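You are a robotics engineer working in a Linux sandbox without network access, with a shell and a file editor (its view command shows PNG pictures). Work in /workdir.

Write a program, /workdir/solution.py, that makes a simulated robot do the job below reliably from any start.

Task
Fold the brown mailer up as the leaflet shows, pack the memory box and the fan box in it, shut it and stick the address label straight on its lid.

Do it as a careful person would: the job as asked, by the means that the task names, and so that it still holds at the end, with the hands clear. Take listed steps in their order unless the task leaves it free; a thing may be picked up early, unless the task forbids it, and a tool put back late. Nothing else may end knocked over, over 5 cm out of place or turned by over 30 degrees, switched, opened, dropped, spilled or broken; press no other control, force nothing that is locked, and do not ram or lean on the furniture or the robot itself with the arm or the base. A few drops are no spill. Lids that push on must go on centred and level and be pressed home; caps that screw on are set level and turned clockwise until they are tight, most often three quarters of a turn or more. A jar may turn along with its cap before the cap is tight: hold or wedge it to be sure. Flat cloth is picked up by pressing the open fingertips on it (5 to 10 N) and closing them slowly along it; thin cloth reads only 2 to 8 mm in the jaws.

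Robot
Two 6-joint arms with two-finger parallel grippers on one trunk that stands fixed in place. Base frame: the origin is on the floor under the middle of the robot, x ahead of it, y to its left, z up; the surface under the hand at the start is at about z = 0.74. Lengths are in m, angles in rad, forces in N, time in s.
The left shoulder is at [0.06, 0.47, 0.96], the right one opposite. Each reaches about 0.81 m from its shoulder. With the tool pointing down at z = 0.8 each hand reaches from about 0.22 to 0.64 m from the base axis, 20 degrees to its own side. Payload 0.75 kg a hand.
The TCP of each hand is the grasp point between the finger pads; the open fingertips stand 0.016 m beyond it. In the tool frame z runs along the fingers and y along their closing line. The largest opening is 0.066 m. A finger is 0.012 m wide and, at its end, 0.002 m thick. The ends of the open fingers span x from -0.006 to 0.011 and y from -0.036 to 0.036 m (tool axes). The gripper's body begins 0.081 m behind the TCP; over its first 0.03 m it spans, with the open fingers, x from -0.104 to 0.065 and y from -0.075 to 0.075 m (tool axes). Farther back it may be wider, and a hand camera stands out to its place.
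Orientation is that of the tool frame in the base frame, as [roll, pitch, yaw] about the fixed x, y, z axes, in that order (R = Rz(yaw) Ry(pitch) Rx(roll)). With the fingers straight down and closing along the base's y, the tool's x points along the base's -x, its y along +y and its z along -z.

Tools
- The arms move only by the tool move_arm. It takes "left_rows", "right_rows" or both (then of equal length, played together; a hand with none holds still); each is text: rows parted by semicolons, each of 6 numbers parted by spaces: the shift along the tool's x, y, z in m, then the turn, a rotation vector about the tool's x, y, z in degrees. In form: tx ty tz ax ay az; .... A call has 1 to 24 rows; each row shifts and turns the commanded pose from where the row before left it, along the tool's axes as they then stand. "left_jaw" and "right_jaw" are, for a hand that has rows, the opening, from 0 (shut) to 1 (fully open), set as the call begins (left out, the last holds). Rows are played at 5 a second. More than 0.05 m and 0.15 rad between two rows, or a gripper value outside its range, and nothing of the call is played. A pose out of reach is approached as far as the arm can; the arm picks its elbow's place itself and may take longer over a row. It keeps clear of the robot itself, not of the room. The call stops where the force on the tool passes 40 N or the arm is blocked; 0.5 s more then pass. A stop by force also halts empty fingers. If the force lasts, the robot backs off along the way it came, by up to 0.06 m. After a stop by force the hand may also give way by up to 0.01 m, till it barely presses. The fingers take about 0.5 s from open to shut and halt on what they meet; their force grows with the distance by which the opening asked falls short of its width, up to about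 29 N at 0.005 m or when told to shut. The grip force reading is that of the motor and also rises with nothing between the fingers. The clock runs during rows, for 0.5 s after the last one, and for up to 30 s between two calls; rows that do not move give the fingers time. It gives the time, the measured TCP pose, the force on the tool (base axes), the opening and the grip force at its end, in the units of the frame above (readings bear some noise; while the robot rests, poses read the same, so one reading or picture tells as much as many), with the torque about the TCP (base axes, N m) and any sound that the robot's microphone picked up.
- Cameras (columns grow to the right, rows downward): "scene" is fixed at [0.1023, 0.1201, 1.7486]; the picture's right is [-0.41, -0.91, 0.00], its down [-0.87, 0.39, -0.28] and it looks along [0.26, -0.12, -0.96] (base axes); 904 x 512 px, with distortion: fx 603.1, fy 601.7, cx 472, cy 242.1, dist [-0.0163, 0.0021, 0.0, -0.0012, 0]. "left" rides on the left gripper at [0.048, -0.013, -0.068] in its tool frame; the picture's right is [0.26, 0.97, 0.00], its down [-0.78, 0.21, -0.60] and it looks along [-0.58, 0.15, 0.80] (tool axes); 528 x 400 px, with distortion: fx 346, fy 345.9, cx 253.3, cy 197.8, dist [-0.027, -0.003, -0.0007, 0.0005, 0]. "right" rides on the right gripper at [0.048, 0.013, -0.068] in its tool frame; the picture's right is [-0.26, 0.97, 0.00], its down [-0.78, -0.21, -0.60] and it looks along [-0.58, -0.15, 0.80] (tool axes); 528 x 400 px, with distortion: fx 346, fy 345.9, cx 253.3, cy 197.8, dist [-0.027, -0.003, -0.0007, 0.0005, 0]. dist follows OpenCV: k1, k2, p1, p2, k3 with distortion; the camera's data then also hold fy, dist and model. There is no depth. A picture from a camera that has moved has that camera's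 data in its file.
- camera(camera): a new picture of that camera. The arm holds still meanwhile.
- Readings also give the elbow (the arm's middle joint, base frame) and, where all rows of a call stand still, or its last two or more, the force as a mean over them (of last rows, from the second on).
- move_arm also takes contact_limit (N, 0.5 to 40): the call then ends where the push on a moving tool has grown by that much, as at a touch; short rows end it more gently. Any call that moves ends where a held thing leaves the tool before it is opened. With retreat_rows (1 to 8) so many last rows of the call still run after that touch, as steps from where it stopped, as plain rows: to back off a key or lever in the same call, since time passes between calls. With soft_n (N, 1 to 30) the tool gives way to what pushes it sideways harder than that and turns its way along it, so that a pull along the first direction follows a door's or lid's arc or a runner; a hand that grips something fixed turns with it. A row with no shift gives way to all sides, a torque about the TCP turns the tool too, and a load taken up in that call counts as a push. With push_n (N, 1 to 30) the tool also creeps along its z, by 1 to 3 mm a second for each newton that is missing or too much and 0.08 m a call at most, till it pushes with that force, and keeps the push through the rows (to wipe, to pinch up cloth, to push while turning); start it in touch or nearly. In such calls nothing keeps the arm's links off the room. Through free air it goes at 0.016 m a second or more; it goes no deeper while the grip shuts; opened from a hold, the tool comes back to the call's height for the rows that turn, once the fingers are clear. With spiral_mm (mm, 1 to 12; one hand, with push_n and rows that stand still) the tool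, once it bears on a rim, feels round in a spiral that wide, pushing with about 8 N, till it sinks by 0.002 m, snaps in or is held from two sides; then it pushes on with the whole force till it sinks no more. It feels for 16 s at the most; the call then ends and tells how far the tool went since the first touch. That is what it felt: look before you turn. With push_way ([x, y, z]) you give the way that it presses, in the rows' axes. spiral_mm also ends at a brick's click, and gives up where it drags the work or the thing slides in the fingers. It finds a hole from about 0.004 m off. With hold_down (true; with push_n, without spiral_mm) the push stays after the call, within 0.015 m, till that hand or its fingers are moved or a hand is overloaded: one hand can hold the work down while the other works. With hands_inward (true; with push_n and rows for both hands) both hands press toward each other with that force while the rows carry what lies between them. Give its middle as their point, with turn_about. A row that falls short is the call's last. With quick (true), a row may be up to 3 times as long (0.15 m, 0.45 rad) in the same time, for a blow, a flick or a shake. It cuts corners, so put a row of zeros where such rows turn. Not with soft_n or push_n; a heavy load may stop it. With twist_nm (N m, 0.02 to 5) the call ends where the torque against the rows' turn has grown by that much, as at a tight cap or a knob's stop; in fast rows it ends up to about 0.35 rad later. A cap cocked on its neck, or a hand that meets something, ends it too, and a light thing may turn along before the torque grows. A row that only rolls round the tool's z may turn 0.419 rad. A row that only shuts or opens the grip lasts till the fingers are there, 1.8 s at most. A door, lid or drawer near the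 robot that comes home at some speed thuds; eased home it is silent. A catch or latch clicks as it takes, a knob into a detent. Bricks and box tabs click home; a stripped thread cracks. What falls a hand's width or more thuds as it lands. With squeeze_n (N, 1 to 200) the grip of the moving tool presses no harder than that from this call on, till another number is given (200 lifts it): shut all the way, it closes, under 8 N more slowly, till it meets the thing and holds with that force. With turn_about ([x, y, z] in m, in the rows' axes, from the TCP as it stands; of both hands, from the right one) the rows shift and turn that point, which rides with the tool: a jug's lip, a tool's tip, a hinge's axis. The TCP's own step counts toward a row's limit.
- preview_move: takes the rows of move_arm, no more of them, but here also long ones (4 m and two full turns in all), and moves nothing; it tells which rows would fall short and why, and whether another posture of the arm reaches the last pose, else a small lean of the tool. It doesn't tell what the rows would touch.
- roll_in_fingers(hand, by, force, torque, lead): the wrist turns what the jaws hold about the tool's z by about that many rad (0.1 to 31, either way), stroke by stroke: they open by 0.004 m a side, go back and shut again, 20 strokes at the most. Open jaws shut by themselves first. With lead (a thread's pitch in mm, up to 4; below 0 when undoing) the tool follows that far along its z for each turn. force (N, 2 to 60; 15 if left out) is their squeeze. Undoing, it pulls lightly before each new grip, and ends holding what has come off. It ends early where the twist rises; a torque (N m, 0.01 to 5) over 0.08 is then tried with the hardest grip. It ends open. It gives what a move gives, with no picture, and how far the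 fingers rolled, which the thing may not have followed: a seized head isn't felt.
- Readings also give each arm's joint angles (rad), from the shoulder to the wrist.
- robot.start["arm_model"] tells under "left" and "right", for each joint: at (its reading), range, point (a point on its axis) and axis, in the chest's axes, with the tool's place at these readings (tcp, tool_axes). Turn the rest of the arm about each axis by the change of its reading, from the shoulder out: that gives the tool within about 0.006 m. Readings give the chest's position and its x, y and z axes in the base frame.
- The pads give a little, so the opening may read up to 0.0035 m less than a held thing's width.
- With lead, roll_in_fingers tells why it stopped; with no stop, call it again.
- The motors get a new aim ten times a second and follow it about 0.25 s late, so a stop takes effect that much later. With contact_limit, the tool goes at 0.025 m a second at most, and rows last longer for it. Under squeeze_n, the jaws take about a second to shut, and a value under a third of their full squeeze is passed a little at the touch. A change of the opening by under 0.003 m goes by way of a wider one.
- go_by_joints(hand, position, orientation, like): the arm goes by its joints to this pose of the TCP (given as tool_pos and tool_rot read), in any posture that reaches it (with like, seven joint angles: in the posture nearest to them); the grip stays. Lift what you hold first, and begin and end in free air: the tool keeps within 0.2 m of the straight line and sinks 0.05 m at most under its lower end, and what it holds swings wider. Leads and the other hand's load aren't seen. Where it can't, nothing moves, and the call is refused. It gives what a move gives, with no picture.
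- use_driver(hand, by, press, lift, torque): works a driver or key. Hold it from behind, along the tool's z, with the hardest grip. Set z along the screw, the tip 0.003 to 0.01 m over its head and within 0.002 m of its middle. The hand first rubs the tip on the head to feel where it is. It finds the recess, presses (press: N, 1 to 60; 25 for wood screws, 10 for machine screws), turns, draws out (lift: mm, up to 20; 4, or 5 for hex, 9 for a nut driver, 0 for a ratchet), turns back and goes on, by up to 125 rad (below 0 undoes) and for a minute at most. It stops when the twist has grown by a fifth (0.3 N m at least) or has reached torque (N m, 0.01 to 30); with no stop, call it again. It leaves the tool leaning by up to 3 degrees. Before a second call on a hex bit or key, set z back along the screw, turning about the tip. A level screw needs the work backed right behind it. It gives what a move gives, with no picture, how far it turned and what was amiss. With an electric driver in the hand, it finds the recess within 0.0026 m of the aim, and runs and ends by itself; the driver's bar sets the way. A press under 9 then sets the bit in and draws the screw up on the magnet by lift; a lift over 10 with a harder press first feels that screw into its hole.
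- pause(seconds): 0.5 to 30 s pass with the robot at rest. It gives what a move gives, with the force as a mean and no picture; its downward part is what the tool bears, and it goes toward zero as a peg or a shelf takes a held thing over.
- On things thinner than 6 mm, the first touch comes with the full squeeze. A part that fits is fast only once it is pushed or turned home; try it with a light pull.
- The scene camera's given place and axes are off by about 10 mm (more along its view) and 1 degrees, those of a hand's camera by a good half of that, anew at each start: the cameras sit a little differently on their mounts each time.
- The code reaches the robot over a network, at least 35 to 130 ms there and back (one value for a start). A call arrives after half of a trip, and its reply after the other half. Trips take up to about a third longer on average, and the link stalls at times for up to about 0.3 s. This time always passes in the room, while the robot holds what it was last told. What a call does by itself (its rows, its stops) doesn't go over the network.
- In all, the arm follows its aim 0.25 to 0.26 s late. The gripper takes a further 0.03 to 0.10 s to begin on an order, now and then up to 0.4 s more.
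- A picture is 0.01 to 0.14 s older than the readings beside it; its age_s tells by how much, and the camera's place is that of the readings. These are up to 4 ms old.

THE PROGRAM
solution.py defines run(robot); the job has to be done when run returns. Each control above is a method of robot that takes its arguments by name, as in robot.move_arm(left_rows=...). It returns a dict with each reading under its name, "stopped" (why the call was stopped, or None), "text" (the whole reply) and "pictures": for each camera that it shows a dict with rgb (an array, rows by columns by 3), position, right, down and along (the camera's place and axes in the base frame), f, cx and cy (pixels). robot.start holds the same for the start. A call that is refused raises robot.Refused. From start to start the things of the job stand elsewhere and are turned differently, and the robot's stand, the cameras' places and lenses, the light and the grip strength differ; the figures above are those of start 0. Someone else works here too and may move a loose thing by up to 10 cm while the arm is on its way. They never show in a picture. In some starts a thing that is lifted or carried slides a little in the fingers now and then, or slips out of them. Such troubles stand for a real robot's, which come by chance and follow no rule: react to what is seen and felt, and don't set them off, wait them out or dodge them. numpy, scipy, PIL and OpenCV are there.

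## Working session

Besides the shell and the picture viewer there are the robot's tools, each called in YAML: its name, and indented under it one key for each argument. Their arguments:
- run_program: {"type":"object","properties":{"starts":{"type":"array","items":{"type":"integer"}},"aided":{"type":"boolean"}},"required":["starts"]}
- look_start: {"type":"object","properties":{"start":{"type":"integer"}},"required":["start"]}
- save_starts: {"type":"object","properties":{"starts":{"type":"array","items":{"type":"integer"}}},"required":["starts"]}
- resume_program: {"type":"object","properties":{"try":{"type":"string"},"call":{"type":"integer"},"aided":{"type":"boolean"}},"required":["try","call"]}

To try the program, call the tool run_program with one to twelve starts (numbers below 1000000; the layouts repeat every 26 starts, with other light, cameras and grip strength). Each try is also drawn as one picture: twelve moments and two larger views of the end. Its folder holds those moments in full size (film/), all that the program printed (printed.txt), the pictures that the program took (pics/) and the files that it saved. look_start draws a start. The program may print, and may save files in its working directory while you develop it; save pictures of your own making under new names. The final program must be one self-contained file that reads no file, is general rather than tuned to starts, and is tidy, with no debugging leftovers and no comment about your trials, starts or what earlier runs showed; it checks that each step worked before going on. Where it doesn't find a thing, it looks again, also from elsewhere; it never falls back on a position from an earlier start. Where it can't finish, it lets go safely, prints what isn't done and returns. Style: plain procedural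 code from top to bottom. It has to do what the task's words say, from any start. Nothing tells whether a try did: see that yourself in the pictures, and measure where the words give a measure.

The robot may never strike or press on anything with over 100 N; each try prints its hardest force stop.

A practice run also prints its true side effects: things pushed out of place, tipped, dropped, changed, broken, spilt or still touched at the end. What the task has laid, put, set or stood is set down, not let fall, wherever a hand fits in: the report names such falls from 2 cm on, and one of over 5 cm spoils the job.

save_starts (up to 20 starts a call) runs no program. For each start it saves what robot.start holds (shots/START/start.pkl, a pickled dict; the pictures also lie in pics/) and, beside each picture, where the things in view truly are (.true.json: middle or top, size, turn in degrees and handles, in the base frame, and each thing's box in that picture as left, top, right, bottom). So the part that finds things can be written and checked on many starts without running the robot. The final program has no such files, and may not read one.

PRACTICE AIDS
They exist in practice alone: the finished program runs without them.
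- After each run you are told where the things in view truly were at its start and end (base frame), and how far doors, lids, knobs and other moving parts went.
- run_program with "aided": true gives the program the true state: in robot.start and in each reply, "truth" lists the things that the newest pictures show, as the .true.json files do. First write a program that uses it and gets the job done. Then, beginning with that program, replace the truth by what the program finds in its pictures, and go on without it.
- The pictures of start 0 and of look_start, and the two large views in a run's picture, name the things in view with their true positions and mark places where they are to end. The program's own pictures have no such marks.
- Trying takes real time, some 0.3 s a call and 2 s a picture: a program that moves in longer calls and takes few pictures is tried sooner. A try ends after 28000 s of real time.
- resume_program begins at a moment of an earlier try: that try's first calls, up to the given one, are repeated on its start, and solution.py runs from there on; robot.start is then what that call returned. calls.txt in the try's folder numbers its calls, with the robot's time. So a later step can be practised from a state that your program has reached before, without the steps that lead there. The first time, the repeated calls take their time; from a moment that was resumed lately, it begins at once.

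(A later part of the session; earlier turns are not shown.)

```bash
cd /workdir; cat dev/core.py dev/part_1model.py
```

```text
"""Folds the mailer, packs the two boxes, shuts it and sticks the label on.

Lengths are in mm. The world frame is the robot's base frame with z = 0 on the table.
The mailer's frame lies under the middle of its floor: x to the right, y to the lid, z up.
A pose is a 4 x 4 matrix; that of a hand has its origin between the two fingertips.
"""
import re
from contextlib import contextmanager, suppress
from functools import lru_cache
from itertools import groupby, islice, permutations, product

import cv2
import numpy as np
from scipy.ndimage import map_coordinates
from scipy.optimize import least_squares
from scipy.spatial import ConvexHull, cKDTree
from scipy.spatial.transform import Rotation

L, R = 'left', 'right'
OTHER = {L: R, R: L}
UP = np.array([0., 0., 1.])


class Failed(Exception):
    """A step of the job that could not be done."""


# ---------------------------------------------------------------- geometry

def unit(v):
    return np.asarray(v, float) / np.linalg.norm(v)


def make(p=(0, 0, 0), rot=None):
    T = np.eye(4)
    T[:3, 3] = p
    if rot is not None:
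        T[:3, :3] = rot
    return T


def shift(x, y, z):
    return make((x, y, z))


def spin(vector):
    return cv2.Rodrigues(np.asarray(vector, float))[0]


def spin_of(T):
    return Rotation.from_matrix(T[:3, :3]).as_rotvec()


def turn(axis, degrees, about=(0, 0, 0)):
    rot = spin(unit(axis) * np.radians(degrees))
    return make(about - rot @ np.asarray(about, float), rot)


def inv(T):
    return make(-T[:3, :3].T @ T[:3, 3], T[:3, :3].T)


def apply(T, points):
    return np.asarray(points, float) @ T[:3, :3].T + T[:3, 3]


def sin(degrees):
    return np.sin(np.radians(degrees))


def cos(degrees):
    return np.cos(np.radians(degrees))


def heading(v):
    return np.degrees(np.arctan2(v[1], v[0]))


def tool(p, roll, tilt=0, toward=0):
    """Fingertips at p with the camera's side facing roll, then tilted to point toward a heading."""
    T = turn((sin(toward), -cos(toward), 0), tilt) @ turn(UP, roll) @ turn((1, 0, 0), 180)
    return make(p, T[:3, :3])


def spot(x, y, yaw):
    return shift(x, y, 0) @ turn(UP, yaw)


def level(T):
    return spot(*T[:2, 3], heading(T[:, 0]))


def above(T, height):
    return shift(0, 0, height) @ T


def behind(T, distance):
    return T @ shift(0, 0, -distance)


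def oblong(left, right, near, far):
    return [(left, near), (right, near), (right, far), (left, far)]


def solid(outline, *heights):
    return np.array([(u, v, z) for z in heights for u, v in outline], float)


def apart(A, B):
    return np.linalg.norm((B - A)[:3, 3])


def askew(A, B):
    return np.degrees(np.linalg.norm(spin_of(inv(A) @ B)))


def through(stops, step, angle):
    """The poses that lead from the first stop through the others, in steps of at most so many mm and degrees."""
    poses = []
    for A, B in zip(stops, stops[1:]):
        n = int(max(1, np.ceil(apart(A, B) / step), np.ceil(askew(A, B) / angle)))
        way, rv = (B - A)[:3, 3] / n, spin_of(inv(A) @ B) / n
        poses += [make(A[:3, 3] + way * i, A[:3, :3] @ spin(rv * i)) for i in range(1, n + 1)]
    return poses


# ---------------------------------------------------------------- the arms

TABLE = 740.
SIDE = {L: -1, R: 1}
SHOULDER = {L: np.array([60., 470., 220.]), R: np.array([60., -470., 220.])}
UPPER_ARM, FOREARM, HAND, BEND = np.hypot(300, 59.55), 300., 199.8, np.arctan2(59.55, 300)
TIP = shift(3.6, 0, 17)
LOW = np.array([-3.02, -1.78, 0.3, -3.02, -1.8, -3.02])
HIGH = np.array([3.02, 1.205, 3.07, 3.02, 2.17, 3.02])
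STIFFNESS = np.array([54., 300., 250., 20., 50., 10.])

now = {}
arm = {L: {}, R: {}}


def about_y(a):
    c, s = np.cos(a), np.sin(a)
    return np.array([[c, 0, s], [0, 1, 0], [-s, 0, c]])


def about_z(a):
    c, s = np.cos(a), np.sin(a)
    return np.array([[c, -s, 0], [s, c, 0], [0, 0, 1]])


def forward(hand, q):
    """The TCP's pose as the robot reckons it from its joints."""
    s = SIDE[hand]
    waist = about_z(s * q[0])
    fore = waist @ about_y(q[1] + q[2])
    rot = fore @ about_z(s * q[3]) @ about_y(q[4]) @ about_z(s * q[5])
    elbow = SHOULDER[hand] + UPPER_ARM * (waist @ about_y(q[1] + BEND))[:, 2]
    return make(elbow + FOREARM * fore[:, 2] + HAND * rot[:, 2], rot)


def backward(hand, T, near):
    """The joints for a TCP pose that lie nearest to the given ones; too far a pose breaks the elbow's limit."""
    s = SIDE[hand]
    w = T[:3, 3] - HAND * T[:3, 2] - SHOULDER[hand]
    d = min(np.linalg.norm(w), UPPER_ARM + FOREARM - 1e-6)
    q0 = s * np.arctan2(w[1], w[0])
    q1 = (np.arctan2(np.hypot(w[0], w[1]), w[2]) - BEND
          - np.arccos((UPPER_ARM ** 2 + d * d - FOREARM ** 2) / (2 * UPPER_ARM * d)))
    q2 = np.pi + BEND - np.arccos((UPPER_ARM ** 2 + FOREARM ** 2 - d * d) / (2 * UPPER_ARM * FOREARM))
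    M = (about_z(s * q0) @ about_y(q1 + q2)).T @ T[:3, :3]
    pitch = np.arccos(np.clip(M[2, 2], -1, 1))
    changes = [np.array([q0, q1, q2, s * np.arctan2(f * M[1, 2], f * M[0, 2]), f * pitch,
                         s * np.arctan2(f * M[2, 1], -f * M[2, 0])]) - near for f in (1, -1)]
    return near + min(((c + np.pi) % (2 * np.pi) - np.pi for c in changes), key=lambda c: c @ c)


def base_error(hand, errors):
    return make(SHOULDER[hand] + errors[12:15], spin([errors[15], errors[16], 0])) @ make(-SHOULDER[hand])


def true_pose(hand, q, errors=None):
    """Where the fingertips really are; errors: camera mount (6), joint offsets (6), arm base (5)."""
    errors = arm[hand]['errors'] if errors is None else errors
    return base_error(hand, errors) @ forward(hand, q + errors[6:12]) @ TIP


def joints_for(hand, T, near=None):
    errors = arm[hand]['errors']
    near = arm[hand]['q'] if near is None else near
    return backward(hand, inv(base_error(hand, errors)) @ T @ inv(TIP), near + errors[6:12]) - errors[6:12]


def mount(hand, errors=None):
    """The camera's pose in the fingertips' frame."""
    errors = arm[hand]['errors'] if errors is None else errors
    stated = arm[hand]['mount']
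    return inv(TIP) @ make(stated[:3, 3] + errors[:3], spin(errors[3:6]) @ stated[:3, :3])


def follow(hand, path, near=None):
    joints = []
    for T in path:
        near = joints_for(hand, T, near)
        joints.append(near)
    return np.array(joints)


def allowed(q):
    return bool(np.all((q > LOW) & (q < HIGH)))


def read_pose(hand):
    reply = now['reply']
    return make(np.array(reply[hand + '_tool_pos']) * 1000 - TABLE * UP,
                Rotation.from_euler('xyz', reply[hand + '_tool_rot']).as_matrix())


def stated_pose(picture):
    axes = Rotation.from_matrix(np.column_stack([picture[key] for key in ('right', 'down', 'along')]))
    return make(np.array(picture['position']) * 1000 - TABLE * UP, axes.as_matrix())


def read_joints(hand):
    return backward(hand, read_pose(hand), np.delete(now['reply'][hand + '_joint angles'], 2))


def where(hand):
    return true_pose(hand, read_joints(hand))


def aim(hand):
    return true_pose(hand, arm[hand]['q'])


def width(hand):
    return now['reply'][hand + '_width'] * 1000


def lag(q, way):
    """How far the joints stay behind their command, from friction and from the arm's weight."""
    s, c = np.sin([q[1] + q[2], q[3], q[4]]), np.cos([q[1] + q[2], q[3], q[4]])
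    elbow = 3.09 * s[0] + 0.54 * (s[0] * c[2] + c[0] * c[1] * s[2])
    shoulder = 5.82 * np.sin(q[1] + BEND) + elbow
    stick = np.array([4.6, 2.6 + 1.65 * abs(shoulder), 3 * elbow, 3.5, 3, 6.7])
    sag = np.array([0, 2.4 * shoulder + 2, 4.3 * elbow, -8.6 * s.prod(), -2, 0])
    return (stick * way - sag) / 1000


def give(hand, q, push):
    """How far the joints yield when the fingertips push with this force."""
    tips = np.array([(forward(hand, q + dq) @ TIP)[:3, 3] for dq in np.r_[np.eye(6), np.zeros((1, 6))] * 1e-3])
    return (tips[:6] - tips[6]) @ push / STIFFNESS


def take_over(hand):
    arm[hand].update(command=read_joints(hand), q=read_joints(hand), way=np.zeros(6), press=0 * UP, exact=False)


def begin(robot):
    now.update(robot=robot, reply=robot.start, clicks=0)
    for hand in arm:
        arm[hand].update(errors=np.zeros(17), load=np.zeros((0, 3)),
                         mount=inv(read_pose(hand)) @ stated_pose(robot.start['pictures'][hand]))
        take_over(hand)


def commands_for(hand, joints, press):
    a = arm[hand]
    commands = [a['command']]
    for q, push in zip(joints, np.linspace(a['press'], press, len(joints) + 1)[1:]):
        change = q - a['q'] + give(hand, q, push - a['press'])
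        a.update(way=np.clip(a['way'] + 300 * change, -1, 1), q=q, press=push)
        commands.append(np.clip(q + lag(q, a['way']) + give(hand, q, push), LOW - 0.015, HIGH + 0.015))
    a['command'] = commands[-1]
    return commands


def rows_through(hand, commands):
    poses = [forward(hand, q) for q in commands]
    steps = [inv(A) @ B for A, B in zip(poses, poses[1:])]
    return [np.r_[step[:3, 3] / 1000, np.degrees(spin_of(step))] for step in steps]


def rows_needed(hand, first, last):
    count = int(np.abs(last - first).max() / 0.2) + 1
    while any(np.linalg.norm(row[:3]) > 0.042 or np.linalg.norm(row[3:]) > 8.2
              for row in rows_through(hand, np.linspace(first, last, count + 1))):
        count += 1
    return count


def send(commands, jaws, options):
    """Plays joint commands as rows. A stop makes both arms forget their command, and with it their push."""
    steps = {hand: [path[0]] for hand, path in commands.items()}
    for i in range(min(map(len, commands.values())) - 1):
        count = max(rows_needed(hand, *path[i:i + 2]) for hand, path in commands.items())
        for hand, path in commands.items():
            steps[hand] += list(np.linspace(*path[i:i + 2], count + 1)[1:])
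    total = min(map(len, steps.values()))
    for first in range(0, total - 1, 24):
        call = {hand + '_jaw': float(np.clip(gap / 66, 0, 1)) for hand, gap in jaws.items() if not first}
        for hand in steps:
            rows = rows_through(hand, steps[hand][first:first + 25])
            call[hand + '_rows'] = ';'.join(' '.join('%.6f' % v for v in row) for row in rows)
        reply = now['reply'] = now['robot'].move_arm(**call, **options)
        now['clicks'] += str(reply.get('heard')).count('click')
        trouble = reply['stopped'] or next((key for key in reply if 'out of reach' in key), None)
        if trouble and 'held thing' in trouble:
            row = re.search(r'row (\d+)', trouble)
            done = min(first + (int(row[1]) if row else 24), total - 1)
            rest = {hand: steps.get(hand, [arm[hand]['command']] * total)[done:] for hand in arm}
            for hand in arm:
                rest[hand].insert(0, read_joints(hand) + lag(read_joints(hand), 0) / 3)
                arm[hand]['exact'] = False
            return send(rest, {}, {})
        if trouble:
            for hand in arm:
                take_over(hand)
            raise Failed(trouble)
    for hand in commands:
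        a = arm[hand]
        if abs(read_joints(hand)[3] - a['q'][3]) > np.pi / 2:
            a.update({key: backward(hand, forward(hand, a[key]), read_joints(hand)) for key in ('q', 'command')})


def play(joints, jaws=None, presses=None, **options):
    """Takes the arms through equally long lists of joint angles."""
    for hand, path in joints.items():
        if not allowed(path):
            raise Failed('the %s arm does not reach' % hand)
    send({hand: commands_for(hand, path, (presses or {}).get(hand, arm[hand]['press']))
          for hand, path in joints.items()}, jaws or {}, options)


def move(hand, *poses, step=35, angle=6.3, jaw=None, press=None, **options):
    play({hand: follow(hand, through([aim(hand), *poses], step, angle))}, None if jaw is None else {hand: jaw},
         None if press is None else {hand: press}, **options)


def grip(hand, gap, **options):
    move(hand, aim(hand), aim(hand), jaw=gap, **options)
    return width(hand)


def bear(hand, newtons):
    move(hand, aim(hand), aim(hand), aim(hand), press=-newtons * UP)


def home_in(hand, T, within=1, axes=(1, 1, 1)):
    """Aims past a pose by as much as the fingertips fall short of it."""
    for _ in range(3):
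        short = (T - where(hand))[:3, 3] * axes
        if np.linalg.norm(short) > within:
            move(hand, make(np.clip(0.8 * short, -4, 4)) @ aim(hand))


def settle(hand, T, within=1, axes=(1, 1, 1)):
    move(hand, T, step=8)
    home_in(hand, T, within, axes)


def wait(seconds):
    now['reply'] = now['robot'].pause(seconds=seconds)


def slack(joints):
    """Degrees by which the joints stay off their stops, the wrist off straight and the elbow off stretched."""
    return np.degrees(min((joints - LOW).min(), (HIGH - joints).min(), np.abs(joints[:, 4]).min() + 0.02,
                          joints[:, 2].min() - 0.85))


def posture(hand, *poses):
    """The joints at the first pose with the wrist on the side that suits all the poses better."""
    q = joints_for(hand, poses[0])
    both = [joints_for(hand, poses[0], (near + np.pi) % (2 * np.pi) - np.pi)
            for near in (q, q * [1, 1, 1, 1, -1, 1] + [0, 0, 0, np.pi, 0, np.pi])]
    return max(both, key=lambda q: min((HIGH - np.abs(follow(hand, poses, q)))[:, 3:].min(), 0.3) - 0.05 * abs(q[3]))


def reset(hand, q):
    """Takes the arm a short way by its joints, after which the commanded pose is known exactly."""
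    command = q + lag(q, 0)
    T = forward(hand, command)
    try:
        now['reply'] = now['robot'].go_by_joints(
            hand=hand, position=list((T[:3, 3] + TABLE * UP) / 1000), like=list(np.insert(command, 2, 0)),
            orientation=list(Rotation.from_matrix(T[:3, :3]).as_euler('xyz')))
        arm[hand].update(q=q, command=command, way=np.zeros(6), press=0 * UP, exact=True)
    except now['robot'].Refused:
        take_over(hand)


# ---------------------------------------------------------------- the mailer

def both_halves(half):
    return half + [(-u, v) for u, v in half[::-1]]


# Each panel: the panel it hangs on, a point of its crease, the way it leads out, its outline on the flat blank.
PANELS = {
    'floor': (None, (0, 0), 0, both_halves([(93.3, -56.5), (93.3, 56.5)])),
    'front': ('floor', (0, -56.5), -90,
              both_halves([(3, -114.3), (8.3, -117.8), (10.8, -124.5), (90, -124.5), (90, -56.5)])),
    'back': ('floor', (0, 56.5), 90, both_halves([(90, 56.5), (90, 124.7)])),
    'lid': ('back', (0, 124.7), 90, both_halves([(82, 124.7), (82, 234)])),
    'tuck': ('lid', (0, 234), 90,
             both_halves([(77.2, 234), (77.2, 277), (75.7, 284), (71.5, 290.5), (65, 294.8), (58, 296.3)]))}
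for side, sign in SIDE.items():
    ear = [(90, 59.5), (139.5, 59.5), (142.5, 62.5), (142.5, 106.4), (118, 120.6), (90, 122.5)]
    for name, parent, outline in (
            ('front ear', 'front', [(u, -v) for u, v in ear[::-1]]),
            ('back ear', 'back', ear),
            ('outer', 'floor', [(93.3, -58), (161.3, -58), (161.3, 58), (93.3, 58)]),
            ('top', side + ' outer', [(161.3, -54), (168.1, -53.7), (168.1, 53.7), (161.3, 54)]),
            ('inner', side + ' top', [(168.1, -53.7), (234, -50.8), (234, 50.8), (168.1, 53.7)]),
            ('wing', 'lid', [(82, 127), (92, 128.6), (102, 133), (112.1, 140.4), (122.1, 150.4), (133.5, 164),
                             (141.5, 175), (141.5, 207.3), (82, 228.4)])):
        PANELS[side + ' ' + name] = (parent, (sign * outline[0][0], 0), 90 - 90 * sign,
                                     [(sign * u, v) for u, v in outline[::sign]])
SLABS = {name: solid(outline, 0, 3) for name, (*_, outline) in PANELS.items()}
FLAT = dict.fromkeys(PANELS, 0.)


@lru_cache(maxsize=999)
def crease(name, angle):
    _, point, out, _ = PANELS[name]
    return turn((sin(out), -cos(out), 0), angle, (*point, 1.5))


def panel(angles, name):
    """Takes points of the flat blank to where they lie in the mailer's frame with the creases at these angles."""
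    parent = PANELS[name][0]
    return np.eye(4) if parent is None else panel(angles, parent) @ crease(name, angles[name])


def bite(u, v, toward, hand_up):
    """A hand that holds the flat blank at (u, v) between its pads, pointing toward a heading; hand_up is 1 or -1."""
    z, y = np.array([cos(toward), sin(toward), 0]), hand_up * UP
    return make((u, v, 1.5), np.column_stack([np.cross(y, z), y, z]))


def folding(name, hold, first, *later):
    """The poses of a hand that holds a panel while the creases go through these angles."""
    poses = [panel(first, name) @ hold]
    for change in later:
        n = int(sum(abs(angle - first[key]) for key, angle in change.items()) / 5.5) + 1
        for i in range(1, n + 1):
            angles = {**first, **{key: first[key] + (angle - first[key]) * i / n for key, angle in change.items()}}
            poses.append(panel(angles, name) @ hold)
        first = angles
    return poses


mailer = {'pose': np.eye(4)}
creases = dict(FLAT)


def placed(name):
    return mailer['pose'] @ panel(creases, name)
```

```bash
cd /workdir; cat dev/part_3see.py dev/part_4find.py; grep -h "look" runs/07[146]_*/log.txt | grep " l=.*t=" | tail -0; for d in runs/07[146]_*; do echo -n "$d "; tac $d/log.txt | grep -m1 " look " | cut -c1-120; done
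```

```text
# ---------------------------------------------------------------- seeing

def project(view, T, points):
    p = apply(T, points)
    return p[:, :2] / np.maximum(p[:, 2:], 8) @ view['lens'][:2, :2] + view['lens'][:2, 2]


def fill(image, pixels, value):
    cv2.fillConvexPoly(image, cv2.convexHull(np.int32(np.rint(16 * pixels))), value, shift=4)


def camera(view, errors=None):
    return true_pose(view['hand'], view['q'], errors) @ mount(view['hand'], errors)


def develop(hand, picture):
    """A picture as warmth (red over blue) and whiteness, both as logarithms, and where no arm hides it."""
    lens = np.array([[picture['f'], 0, picture['cx']], [0, picture['fy'], picture['cy']], [0, 0, 1]])
    rgb = cv2.undistort(np.float32(picture['rgb']), lens, np.array(picture['dist'], float))
    red, _, blue = cv2.split(np.log(cv2.GaussianBlur(rgb, (0, 0), 0.7) + 2))
    view = {'hand': hand, 'lens': lens, 'colour': np.dstack([red - blue, np.minimum(red, blue)]),
            'q': backward(hand, stated_pose(picture) @ inv(arm[hand]['mount']), read_joints(hand))}
    view['brown'] = view['colour'] @ np.float32([1, 0.15])
    seen = np.ones(red.shape, np.uint8)
    for sign in (1, -1):
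        fill(seen, project(view, inv(mount(hand)), (FINGER + (0, width(hand) / 2, 0)) * (1, sign, 1)), 0)
    other = apply(inv(camera(view)), arm_points(OTHER[hand], read_joints(OTHER[hand]), width(OTHER[hand])))
    for pixel, depth in zip(project(view, np.eye(4), other), other[:, 2]):
        if depth > 30:
            cv2.circle(seen, (int(pixel[0]), int(pixel[1])), int(12 * lens[0, 0] / depth), 0, -1)
    margin = 21 if 'brown' in mailer else 41
    view['seen'] = np.float32(cv2.erode(seen, np.ones((margin, margin), np.uint8)))
    return view


TABLE_HALF = (255, 480)

# How things look from above: the height of their top, the likeness that counts as finding them,
# and patches with their warmth and whiteness over those of the table.
LOOKS = {
    'blank': (3, 0, [(outline, 0.5, 0) for *_, outline in PANELS.values()]),
    'table': (0, 0.2, [(oblong(-255, 255, -480, 480), -0.3, 0)]),
    'leaflet': (0, 0.3, [(oblong(-210, 210, 0, 70), 0, 0.4)]),
    'memory box': (17, 0.45, [(oblong(-70, 70, -10, 23), -1.4, -1.2), (oblong(-70, 70, -23, -10), 0, 0.3),
                              (oblong(-62, 26, 1, 12), -0.7, -0.4)]),
    'fan box': (22, 0.47, [(oblong(-47.5, -35, -26, 26), 1.8, -1.5), (oblong(-35, 47.5, -26, 26), 0.1, 0.6)]),
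    'feeder': (75, 0.55, [(oblong(-38, 38, -57, 57), 0, 0.7), (oblong(-26, 26, -46, -24), 0, 0.3)]),
    'label': (0, 0.4, [(oblong(-38, 38, -57, 57), -0.5, 0.7), (oblong(-26, 26, -46, -24), -0.5, 0.3)])}


def contrast(colour, seen):
    def blur(image):
        return cv2.GaussianBlur(image, (0, 0), 2.5)

    seen = np.dstack([seen, seen])
    return np.tanh((colour - blur(colour * seen) / (blur(seen) + 1e-4)) * np.float32([4, 6])) * seen


def match(views, name, near, reach, turns, cell):
    """Slides and turns a thing's look over the views, laid flat around a pose. Gives the likeness and the pose."""
    height, _, patches = LOOKS[name]
    r = int(max(np.hypot(*corner) for outline, *_ in patches for corner in outline) / cell) + 6
    n = r + np.int32(np.broadcast_to(reach, 2) / cell)
    drawing = np.zeros((10 * r + 5, 10 * r + 5, 2), np.float32)
    for outline, *colour in patches:
        fill(drawing, 5 * (np.array(outline) / cell + r) + 2, colour)
    drawing = cv2.resize(drawing, (2 * r + 1,) * 2, interpolation=cv2.INTER_AREA)
    drawing = contrast(drawing, np.ones_like(drawing[..., 0]))
    flat, count = 0, 0
    for view in views:
        warp = view['lens'] @ (inv(camera(view)) @ near @ shift(*-n * cell, height))[:3, [0, 1, 3]]
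        colour, seen = (cv2.warpPerspective(view[key], warp * (cell, cell, 1), 2 * n + 1,
                                            flags=cv2.WARP_INVERSE_MAP + cv2.INTER_LINEAR) for key in ('colour', 'seen'))
        seen = np.float32(seen > 0.99)
        flat, count = flat + contrast(colour, seen), count + seen
    flat /= np.maximum(count, 1)[..., None]
    found = []
    for angle in turns:
        turned = cv2.warpAffine(drawing, cv2.getRotationMatrix2D((r, r), -float(angle), 1), (2 * r + 1,) * 2)
        _, score, _, place = cv2.minMaxLoc(cv2.matchTemplate(flat, turned, cv2.TM_CCORR))
        found.append((score / np.linalg.norm(turned) / np.linalg.norm(drawing), *(np.array(place) + r - n) * cell, angle))
    score, *place = max(found)
    return score, near @ spot(*place)


def search(views, name, near, reach, swing=180):
    score, rough = match(views, name, near, reach, np.arange(-swing, swing + 1, 6), 3)
    return score, match(views, name, rough, 9, np.arange(-6, 6.1, 0.5), 1)[1]


def rim(outline):
    """Points along a panel's edges, with the way that leads out of it."""
    points = []
    for a, b in zip(solid(outline, 0), np.roll(solid(outline, 0), -1, 0)):
        points += [(a + t * unit(b - a), np.cross(unit(b - a), UP)) for t in np.arange(2, np.linalg.norm(b - a) - 1, 4)]
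    return np.array([(p, out) for p, out in points if abs(p[0]) < 233 or not 18 < abs(p[1]) < 41]).transpose(1, 0, 2)


RIMS = {name: rim(outline) for name, (*_, outline) in PANELS.items()}
BLANK = np.vstack([points[::3] for points, _ in RIMS.values()])


def silhouette(view, T, angles):
    mask = np.zeros_like(view['seen'])
    for name in PANELS:
        fill(mask, project(view, T @ panel(angles, name), SLABS[name]), 1)
    return mask


def sample(image, pixels, order=1):
    return map_coordinates(image, [pixels[..., 1], pixels[..., 0]], order=order)


def edges(view, T, angles, reach):
    """Pairs points on the outline of the mailer, at T in the camera's frame, with the strongest edge of card nearby."""
    mask, pairs = silhouette(view, T, angles), []
    steps = np.arange(-reach - 1.5, reach + 1.6, 0.25)
    view['sought'] = 0
    for name, (points, out) in RIMS.items():
        P = T @ panel(angles, name)
        across = (project(view, P, points + np.cross(UP, out)) - project(view, P, points)) @ [[0, -1], [1, 0]]
        across /= np.linalg.norm(across, axis=1)[:, None] + 1e-9
        across, points = np.r_[across, -across], np.r_[points, points]
        upper = ((project(view, P, points + UP) - project(view, P, points)) * across).sum(1) > 0
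        points = points + 3 * UP * upper[:, None]
        pixels = project(view, P, points)[:, None]
        free = ((sample(mask, pixels + across[:, None] * [[2.5], [5]], 0).max(1) == 0)
                & (sample(view['seen'], pixels + across[:, None] * steps[[0, -1], None], 0).min(1) > 0))
        points, across = points[free], across[free]
        lines = pixels[free] + across[:, None] * steps[:, None]
        warmth = np.minimum(sample(view['brown'], lines), mailer.get('brown', np.inf))
        drop = warmth[:, :-12] - warmth[:, 12:] + warmth[:, 3:-9] - warmth[:, 9:-3]
        good = drop.max(1) > 0.2
        pairs.append((name, points[good], across[good], lines[good, 6 + drop[good].argmax(1)]))
        view['sought'] += len(points)
    return pairs


def misfit(view, T, angles, pairs):
    return np.concatenate([((project(view, T @ panel(angles, name), points) - found) * across).sum(1)
                           for name, points, across, found in pairs])


# ---------------------------------------------------------------- choosing where to look from

dice = np.random.default_rng(0)


def gaze(hand, eye, ray, roll):
    """The hand's pose with its camera at eye and the ray in the part of the picture that the fingers leave free."""
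    C = tool(eye, roll, np.degrees(np.arccos(-unit(ray)[2])), heading(ray))
    return C @ turn((1, 0, 0), -8) @ turn((0, 1, 0), 3 * SIDE[hand]) @ inv(mount(hand))


def in_sight(hand, T, points):
    p = apply(inv(T @ mount(hand)), points)
    x, y = (p[:, :2] / np.maximum(p[:, 2:], 1)).T
    return np.mean((np.abs(x) < 0.7) & (np.abs(y) < 0.54) & ((y < -0.22 - 0.25 * SIDE[hand] * x) | (np.abs(x) < 0.27)))


def viewpoints(hand, points, distances, tilt, count):
    """Poses in free air, with their joint angles, from which most of the points can be seen."""
    target, found = (points.min(0) + points.max(0)) / 2, []
    lean, toward = tilt * dice.random(30000) ** 0.6, dice.uniform(0, 360, 30000)
    eyes = target + np.c_[sin(lean) * cos(toward), sin(lean) * sin(toward), cos(lean)] * dice.uniform(*distances, (30000, 1))
    for eye in eyes[np.linalg.norm(eyes - SHOULDER[hand], axis=1) < 660][:3000]:
        T = gaze(hand, eye, target - eye, dice.uniform(0, 360))
        q = joints_for(hand, T, np.array([0, 0, 1.4, 0, 1.4, 0]))
        if slack(q[None]) > 10 and q[4] > 0.3 and q[2] < 2.55 and abs(q[5]) < 2.7 and T[2, 3] > 120:
            found.append((in_sight(hand, T, points) + 0.2 * dice.random(), T, q))
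            if len(found) == 4 * count:
                break
    found.sort(key=lambda entry: -entry[0])
    return list(islice(((T, q) for _, T, q in found if min(clearances(hand, [q]).values()) > 30), count))


def picture(hand):
    wait(0.5)
    return develop(hand, now['robot'].camera(camera=hand)['pictures'][hand])


def view_from(hand, T):
    with suppress(Failed):
        travel(hand, T, 66)
    return picture(hand)


def view_of(hand, points, distances, tilt):
    for lean in (0, 15, 30, 45):
        options = viewpoints(hand, points, np.add(distances, (0, 2 * lean)), tilt + lean, 10)
        if options:
            return view_from(hand, min(options, key=lambda option: span(option[1], arm[hand]['q']))[0])
    raise Failed('the %s hand finds no place to look from' % hand)


# ---------------------------------------------------------------- following the mailer

def shrunk(view):
    """A view at a third of its size, with how much each pixel speaks for card. Brown beyond the table counts little."""
    card = np.clip((view['brown'] - mailer['brown'] + 0.16) / 0.07, -1, 1) * view['seen']
    card, seen = (cv2.blur(image, (3, 3))[::3, ::3].copy() for image in (card, view['seen']))
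    lens, C = view['lens'] / [[3], [3], [1]], inv(things['table']) @ camera(view)
    rays = np.dstack([*np.indices(card.shape)[::-1], np.ones_like(card)]) @ (C[:3, :3] @ np.linalg.inv(lens)).T
    hits = C[:2, 3] + C[2, 3] * rays[..., :2] / np.maximum(-rays[..., 2:], 0.01)
    card[(card > 0) & np.any(np.abs(hits) > TABLE_HALF, axis=2)] *= 0.15
    return {'card': card, 'seen': seen, 'lens': lens, 'inverse': inv(camera(view))}


def swaying():
    """The creases that give at a touch."""
    return ('lid',) if creases['left outer'] > 80 else ('back', 'front')


def state_of(x):
    return mailer['pose'] @ spot(*x[:3]), {name: creases[name] + change for name, change in zip(PANELS, x[3:])}


def changes(loose):
    return np.eye(3 + len(PANELS))[[0, 1, 2] + [3 + list(PANELS).index(name) for name in loose]] * np.r_[
        1, 1, 0.5, np.full(len(PANELS), 1.5)]


def rough_fits(views, loose, far):
    """Changes of the mailer's place and loose creases with which it covers much card in the views."""
    views, moves = [shrunk(view) for view in views], changes(dict.fromkeys([*loose, *swaying()]))
    reluctance = np.array([0.3 if name in loose else 4 for name in PANELS])

    @lru_cache(maxsize=None)
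    def overlap(*x):
        M, angles = state_of(x)
        return sum(np.vdot(silhouette(view, view['inverse'] @ M, angles), view['card'])
                   for view in views) - reluctance @ np.abs(x[3:])

    def best(options):
        return max(options, key=lambda x: overlap(*x))

    def scan(x):
        for name, change in zip(loose, moves[3:]):
            options = [x + change * k for k in range(-96, 97, 6)]
            x = best([x] + [option for option in options if -30 < state_of(option)[1][name] < 125])
        return x

    def climb(x):
        for step in (24, 12, 6, 3):
            for _ in range(8):
                last = x
                for change in step * moves:
                    x = best([x, x + change, x - change])
                if x is last:
                    break
        return x

    still = np.zeros(3 + len(PANELS))
    others = [climb(np.r_[dice.uniform(-90, 90, 2), yaw, still[3:]]) for yaw in (*range(-180, 180, 30), -10, 10) if far]
    others.sort(key=lambda x: abs(x[2]) - overlap(*x))
    return [still, scan(still), *[climb(scan(x)) for x in (climb(scan(still)), climb(still), *others[:3])]]


def fine_fit(views, loose, first):
    """Fits the mailer's outline to the edges nearby; gives the share of it that agrees, the pose and the angles."""
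    spread = np.r_[300, 300, 300, [8 if name in loose else 2 if name in (*swaying(), 'back') else 0.4 for name in PANELS]]
    x, inverses = first, [inv(camera(view)) for view in views]

    def misses(x):
        M, angles = state_of(x)
        return np.concatenate([misfit(view, C @ M, angles, found) for view, C, found in zip(views, inverses, pairs)])

    def residuals(x):
        miss = misses(x)
        return np.r_[miss / (1 + (6 * miss / reach) ** 2) ** 0.25, (x - first) / spread]

    for reach in (9, 7, 5, 3, 2):
        M, angles = state_of(x)
        pairs = [edges(view, C @ M, angles, reach) for view, C in zip(views, inverses)]
        x = least_squares(residuals, x, max_nfev=5).x
    return np.sum(np.abs(misses(x)) < 1.5) / (30 + sum(view['sought'] for view in views)), x


def track(views, loose, far=False):
    fits = [fine_fit(views, loose, np.array(x)) for x in dict.fromkeys(map(tuple, rough_fits(views, loose, far)))]
    agreement, x = max(fits, key=lambda fit: fit[0] - 0.001 * (abs(fit[1][2]) + min(np.abs(fit[1][3:]).sum(), 20)))
    return agreement, *state_of(x)


def telling_views(loose):
    """Two poses, well apart, from which changes of the mailer's place and loose creases alter its outline most."""
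    points = np.vstack([apply(placed(name), SLABS[name]) for name in PANELS])
    distance = 150 + 0.45 * np.linalg.norm(np.ptp(points, axis=0))
    options, gains, rays = viewpoints(L, points, (distance - 80, distance + 20), 45, 30), [], []
    if len(options) < 2:
        raise Failed('there is no place to look at the mailer from')
    for T, _ in options:
        masks = [silhouette(mailer['frame'], inv(T @ mount(L)) @ M, angles) * mailer['frame']['seen']
                 for M, angles in map(state_of, [np.zeros(3 + len(PANELS)), *(6 * changes(loose)), *(-56 * changes(loose)[3:])])]
        gains.append(np.array([np.abs(mask - masks[0]).sum() for mask in masks[1:]]))
        rays.append((T @ mount(L))[:3, 2])

    def worth(pair):
        i, j = pair
        way = span(arm[L]['q'], options[i][1]) + span(options[i][1], options[j][1])
        return np.log(gains[i] + gains[j] + 8).sum() + 3 * min(np.linalg.norm(rays[i] - rays[j]), 0.7) - 0.12 * way

    return [options[i][0] for i in max(permutations(range(len(options)), 2), key=worth)]


def look(*loose):
    """Brings the mailer's pose and creases up to date; the loose ones may be anywhere."""
    views = []
    for enough in (0.72, 0.62, 0.52, 0.42):
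        views = views[-2:] + [view_from(L, T) for T in telling_views(loose)]
        agreement, pose, angles = track(views, loose, len(views) > 2)
        if agreement > enough:
            mailer['pose'] = pose
            creases.update({name: angles[name] for name in (*loose, *swaying(), 'back')})
            return
        loose = list(dict.fromkeys([*loose, *swaying()]))
    raise Failed('the mailer is not seen')


@contextmanager
def attempt(*loose):
    """One try at something. If it goes wrong the hands back off. A look then tells what became of the named panels."""
    now['tries'] -= 1
    if now['tries'] < 0:
        raise Failed('it did not work in several tries')
    try:
        yield
    except Failed as trouble:
        print('Trying again:', trouble)
        back_off(L)
        if 'holding' not in now:
            back_off(R)
    if loose:
        look(*[name for name in loose if name != 'floor'])


# ---------------------------------------------------------------- learning the arms' errors on the flat blank

SPREAD = np.array([5] * 3 + [0.01] * 3 + [0.04] * 6 + [4] * 3 + [0.005] * 2)


def sight(view):
    """Finds the camera's pose over the blank from one picture, with weights that tell how sure it is."""
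    def moved(x):
        return make(C[:3, 3] + x[:3], spin(x[3:] / 200) @ C[:3, :3])

    C = inv(match([view], 'blank', mailer['pose'], 90, np.arange(-12, 13, 3), 6)[1]) @ camera(view)
    for reach in (20, 16, 12, 7, 4, 3, 2):
        pairs = edges(view, inv(C), FLAT, reach)
        fit = least_squares(lambda x: np.r_[misfit(view, inv(moved(x)), FLAT, pairs), x * reach / 90], np.zeros(6),
                            loss='soft_l1', f_scale=reach / 8, max_nfev=12)
        C = moved(fit.x)
    doubt = 4 * np.linalg.inv(fit.jac.T @ fit.jac) + 0.04 * np.eye(6)
    view.update(over=C, weights=np.linalg.cholesky(np.linalg.inv(doubt)).T)
    log('%d/%d' % (np.sum(np.abs(fit.fun) < 1), view['sought']), end=' '); keep('sight', [view])
    return np.sum(np.abs(fit.fun) < 1) > max(70, 0.6 * view['sought'])


def fit_errors(views):
    """Takes on the arms' errors and the blank's pose that agree best with the sightings; tells how far each is off."""
    def residuals(x):
        errors, M = {L: x[3:20] * SPREAD, R: x[20:] * SPREAD}, inv(mailer['pose'] @ spot(*x[:3]))
        parts = [x[:3] / 200, x[3:]]
        for view in views:
            C = M @ camera(view, errors[view['hand']])
            parts.append(view['weights'] @ np.r_[(C - view['over'])[:3, 3], 200 * spin_of(C @ inv(view['over']))])
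        return np.concatenate(parts)

    fit = least_squares(residuals, np.r_[0, 0, 0, arm[L]['errors'] / SPREAD, arm[R]['errors'] / SPREAD], max_nfev=12)
    arm[L]['errors'], arm[R]['errors'] = fit.x[3:20] * SPREAD, fit.x[20:] * SPREAD
    mailer['pose'] = mailer['pose'] @ spot(*fit.x[:3])
    return np.linalg.norm(fit.fun[37:].reshape(-1, 6), axis=1)


def varied_views(hand, count):
    """Poses that show much of the blank, with the joints as unlike as can be; the steepest view comes first."""
    options = viewpoints(hand, apply(mailer['pose'], np.vstack(list(SLABS.values()))), (330, 500 if hand == L else 680), 55, 90)
    if not options:
        raise Failed('the %s hand finds no place to look at the blank from' % hand)
    joints = np.array([q for _, q in options]) * (2, 2, 2, 1.5, 1.5, 0.7)
    chosen = [np.argmin([(T @ mount(hand))[2, 2] for T, _ in options])]
    while len(chosen) < count:
        chosen.append(np.linalg.norm(joints[:, None] - joints[chosen], axis=2).min(1).argmax())
    return [options[i][0] for i in chosen[:1] + sorted(chosen[1:], key=lambda i: joints[i, 5])]


def area(x, y, half):
    return solid([(x + a, y + b) for a in np.linspace(-half, half, 5) for b in np.linspace(-half, half, 5)], 0)


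def find_blank():
    views = []
    for x, y in ((430, 320), (430, 200), (430, 450), (540, 320), (330, 320), (430, 60)):
        views.append(view_of(L, area(x, y, 260), (470, 540), 15))
        for chosen in (views[-1:], views):
            mailer['pose'] = match(chosen, 'blank', spot(420, 300, 0), 300, np.arange(0, 360, 4), 8)[1]
            if sight(views[-1]):
                fit_errors(views[-1:])
                return
    raise Failed('the blank is not seen')


def calibrate():
    for _ in range(3):
        park(R)
        find_blank()
        views = []
        for hand in (L, R):
            park(OTHER[hand])
            for T in varied_views(hand, 10):
                view = view_from(hand, T)
                if sight(view):
                    views.append(view)
                    if sum(view['hand'] == hand for view in views) < 3:
                        fit_errors(views)
        while min(sum(view['hand'] == hand for view in views) for hand in arm) >= 7:
            off = fit_errors(views)
            log('  off', off)
            if off.max() < 7:
                return views
            views.pop(off.argmax())
    raise Failed('the pictures of the blank do not agree')


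# ---------------------------------------------------------------- finding the other things

BOXES = ('memory box', 'fan box')
SHAPES = {'memory box': skin((-70, 70), (-23, 23), (0, 17)),
          'fan box': skin((-48, 48), (-26, 26), (0, 22)),
          'feeder': skin((-60, 60), (-33, 85), (0, 75)),
          'leaflet': np.r_[solid(oblong(-210, 210, 0, 195), 0), solid(oblong(-210, 210, 130, 195), 265)]}
things = {}


def note(name, pose):
    things[name] = pose
    obstacles[name] = hull(apply(pose, SHAPES[name]))


def find_leaflet(views):
    """The leaflet's foot gives its distance and turn; its leaning sheet, how far it reaches to the sides."""
    _, foot = match(views, 'leaflet', things['table'] @ spot(40, -240, -90), (18, 75), np.arange(-15, 15.1, 1.5), 3)
    score, sheet = match(views, 'leaflet', foot @ turn((1, 0, 0), 62), (54, 15), [0], 3)
    return score, foot @ shift((inv(foot) @ sheet)[0, 3], 0, 0)


def survey(*names):
    """Looks over the table until all these things are found."""
    names = list(names)
    for hand, places in ((R, [(470, 60), (450, -90), (420, -240)]), (L, [(440, 100), (430, 260), (400, 450)]),
                         (R, [(330, 0), (540, -60), (330, -220), (500, -340)])):
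        park(OTHER[hand])
        places = places + (things['table'][:2, 3] - (500, 130)) / 2
        views = [view_of(hand, area(x, y, 170), (380, 450), 15) for x, y in places]
        for name in names[:]:
            score, pose = find_leaflet(views) if name == 'leaflet' else search(views, name, spot(430, places[1][1], 0), 360)
            seen_thing(name, score, pose, views)
            if score > LOOKS[name][1]:
                note(name, pose)
                names.remove(name)
        if not names:
            return
    raise Failed('not found: ' + ', '.join(names))


def locate(hand, name):
    """Looks straight down on a thing; tells whether it still lies where it was thought to."""
    park(OTHER[hand])
    before = things[name]
    view = view_of(hand, apply(before, 1.3 * SHAPES[name]), (230, 280), 8)
    score, pose = search([view], name, before, 40, 30)
    seen_thing(name, score, pose, [view])
    if score > LOOKS[name][1]:
        note(name, pose)
        return apart(before, pose) < 25
    survey(name)
    return False


def find_mailer():
    views = calibrate()
    score, things['table'] = match(views, 'table', spot(500, 160, 0), 140, np.arange(-6, 7), 5)
    log('table %.2f' % score, xyw(things['table']))
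    if score < LOOKS['table'][1]:
        raise Failed('the edges of the table are not seen')
    obstacles['beyond'] = hull(apply(things['table'], solid(oblong(-62, 300, 545, 800), 0, 125)))
    obstacles['wall'] = hull(apply(things['table'], solid(oblong(255, 600, -900, 900), -100, 900)))
    inside = silhouette(views[0], inv(views[0]['over']), FLAT) * views[0]['seen'] > 0
    mailer['brown'] = np.median(views[0]['brown'][inside])
    mailer['frame'] = shrunk(views[3])


def find_things():
    survey(*SHAPES)
runs/071_start132 #439 look 0.68 10.2s moved (0.2,0.2,0.0) err (1.8,0.6,-0.2)t1 f=85/86 b=91/90 lo=3 li=94 
runs/071_start133 #789 look 0.78 1.2s moved (0.4,-2.1,-0.1) err (-0.8,0.5,0.3)t0 l=86/94 t=89/85 lw=90/94 
runs/071_start134 #945 look 0.79 0.8s moved (5.6,0.0,-0.5) err (0.7,0.4,0.1)t0 l=90/91 lw=90/94 rw=90/94 
runs/071_start135 #791 look 0.83 0.8s moved (3.7,1.1,0.0) err (0.3,0.7,-0.1)t0 l=96/93 lw=90/96 rw=90/94 
runs/071_start138 #815 look 0.82 1.3s moved (0.9,-1.8,0.1) err (0.3,0.1,0.2)t0 l=91/94 t=90/86 
runs/071_start139 #889 look 0.69 5.3s moved (0.6,-2.4,0.3) err (0.4,0.0,0.3)t0 l=86/92 lw=90/94 rw=90/95 
runs/071_start146 #879 look 0.82 0.8s moved (0.9,0.5,0.4) err (-0.3,-0.4,0.2)t0 l=87/94 t=90/85 lw=90/95 rw=90/94 
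runs/071_start147 #824 look 0.78 0.8s moved (12.0,3.6,-0.3) err (0.4,0.4,0.2)t0 l=100/91 lw=90/95 rw=90/94 
runs/071_start150 #804 look 0.89 1.2s moved (7.4,-0.3,-0.4) err (-0.4,0.4,-0.1)t0 l=123/95 t=90/84 lw=90/95 rw=90/96 BAD
runs/071_start152 #759 look 0.73 0.8s moved (9.3,0.7,1.7) err (-1.0,0.2,-0.1)t0 t=-0/-6 lw=95/89 rw=94/89 
runs/071_start153 #874 look 0.81 1.2s moved (-3.8,-8.1,0.8) err (1.3,0.1,0.2)t0 l=86/91 lw=90/94 
runs/071_start155 #433 look 0.83 1.8s moved (4.5,1.7,-0.2) err (-0.4,0.5,-0.4)t0 lo=48 li=50 
runs/074_start156 #932 look 0.79 0.7s moved (6.0,3.1,-0.1) err (0.7,1.3,0.1)t0 l=85/91 lw=90/94 rw=90/95 
runs/074_start157 #511 look 0.89 0.4s moved (-1.8,1.7,-0.2) err (-0.5,-0.3,0.1)t0 
runs/074_start158 #854 look 0.01 5.7s moved (-11.2,1.3,9.8) err (-77.2,223.7,23.2)t87 l=2 t=51 BAD
runs/074_start165 #841 look 0.80 0.4s moved (0.9,-0.3,-0.3) err (0.1,0.7,0.2)t0 l=86/93 
runs/074_start166 #936 look 0.83 1.0s moved (5.8,-0.9,0.1) err (0.5,0.2,-0.1)t0 l=86/95 t=90/84 
runs/074_start167 #780 look 0.79 1.1s moved (8.0,1.0,-0.7) err (-0.1,-0.4,-0.3)t0 l=90/92 lw=90/94 
runs/074_start168 #908 look 0.85 1.0s moved (1.6,-0.4,-0.2) err (0.3,-0.3,0.1)t0 l=83/93 
runs/074_start177 #852 look 0.86 1.0s moved (-1.8,-3.3,0.1) err (0.6,-1.5,-0.1)t0 l=89/94 t=90/85 lw=90/94 rw=90/94 
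runs/074_start178 #800 look 0.80 0.7s moved (11.7,4.3,-0.2) err (-0.5,0.2,0.1)t0 l=87/94 t=90/86 
runs/074_start179 #503 look 0.73 0.4s moved (-1.3,-0.5,0.2) err (-0.9,-1.1,0.6)t0 rt=-1/53 ri=54/1 BAD
runs/074_start180 #816 look 0.79 5.4s moved (2.8,-1.1,0.4) err (0.2,0.4,-0.3)t0 l=83/94 t=90/86 lw=90/96 rw=90/94 
runs/074_start181 #484 look 0.74 7.7s moved (-1.2,0.1,0.0) err (-1.3,0.4,0.3)t0 f=83/82 b=83/82 lo=52 lt=55/69 li=59/63 rbe=-14/-1 BAD
runs/076_start158 #812 look 0.76 1.5s moved (5.1,2.0,-0.3) err (0.1,0.7,0.5)t0 l=98/91 
runs/076_start168 #813 look 0.83 0.9s moved (9.0,0.6,-0.1) err (-0.5,-0.6,-0.3)t0 l=92/91 
runs/076_start179 #798 look 0.76 1.3s moved (3.2,-0.8,0.4) err (0.8,1.8,0.4)t0 l=91/94 t=90/86 lw=90/94 
runs/076_start181 #858 look 0.82 0.9s moved (3.0,-0.4,-0.2) err (0.1,0.1,0.0)t0 l=84/92 lw=90/95 
runs/076_start183 #848 look 0.74 0.8s moved (6.6,1.9,-0.2) err (0.0,-0.4,-0.6)t0 l=87/94 t=90/86 lw=90/96 rw=90/96 
runs/076_start185 #855 look 0.76 1.4s moved (-5.0,-5.2,0.1) err (-0.3,1.1,-0.2)t0 l=87/95 t=90/84 lw=90/95 rw=90/95 
runs/076_start186 #833 look 0.80 1.4s moved (7.1,-1.2,-0.1) err (0.2,-0.3,0.4)t0 l=85/91 lw=90/94 
runs/076_start187 #814 look 0.84 6.2s moved (1.7,-2.0,0.1) err (-0.2,0.2,-0.1)t0 l=88/95 t=90/84 lw=90/95 rw=90/95 
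runs/076_start188 #815 look 0.75 1.5s moved (1.6,-1.5,0.2) err (-0.4,0.4,-0.0)t0 l=74/94 t=90/85 lw=90/96 rw=90/96 BAD
runs/076_start189 #825 look 0.73 1.0s moved (3.0,-1.1,0.6) err (0.1,0.3,0.1)t0 l=82/94 lw=90/94 rw=90/95 BAD
runs/076_start190 #842 look 0.76 1.0s moved (8.2,-0.5,-1.0) err (-0.8,-0.7,0.4)t0 l=89/94 t=90/85 lw=90/96 rw=90/94 
runs/076_start195 #805 look 0.86 1.4s moved (4.8,0.8,-0.0) err (0.5,0.1,0.4)t0 l=118/93 lw=90/97 BAD
```

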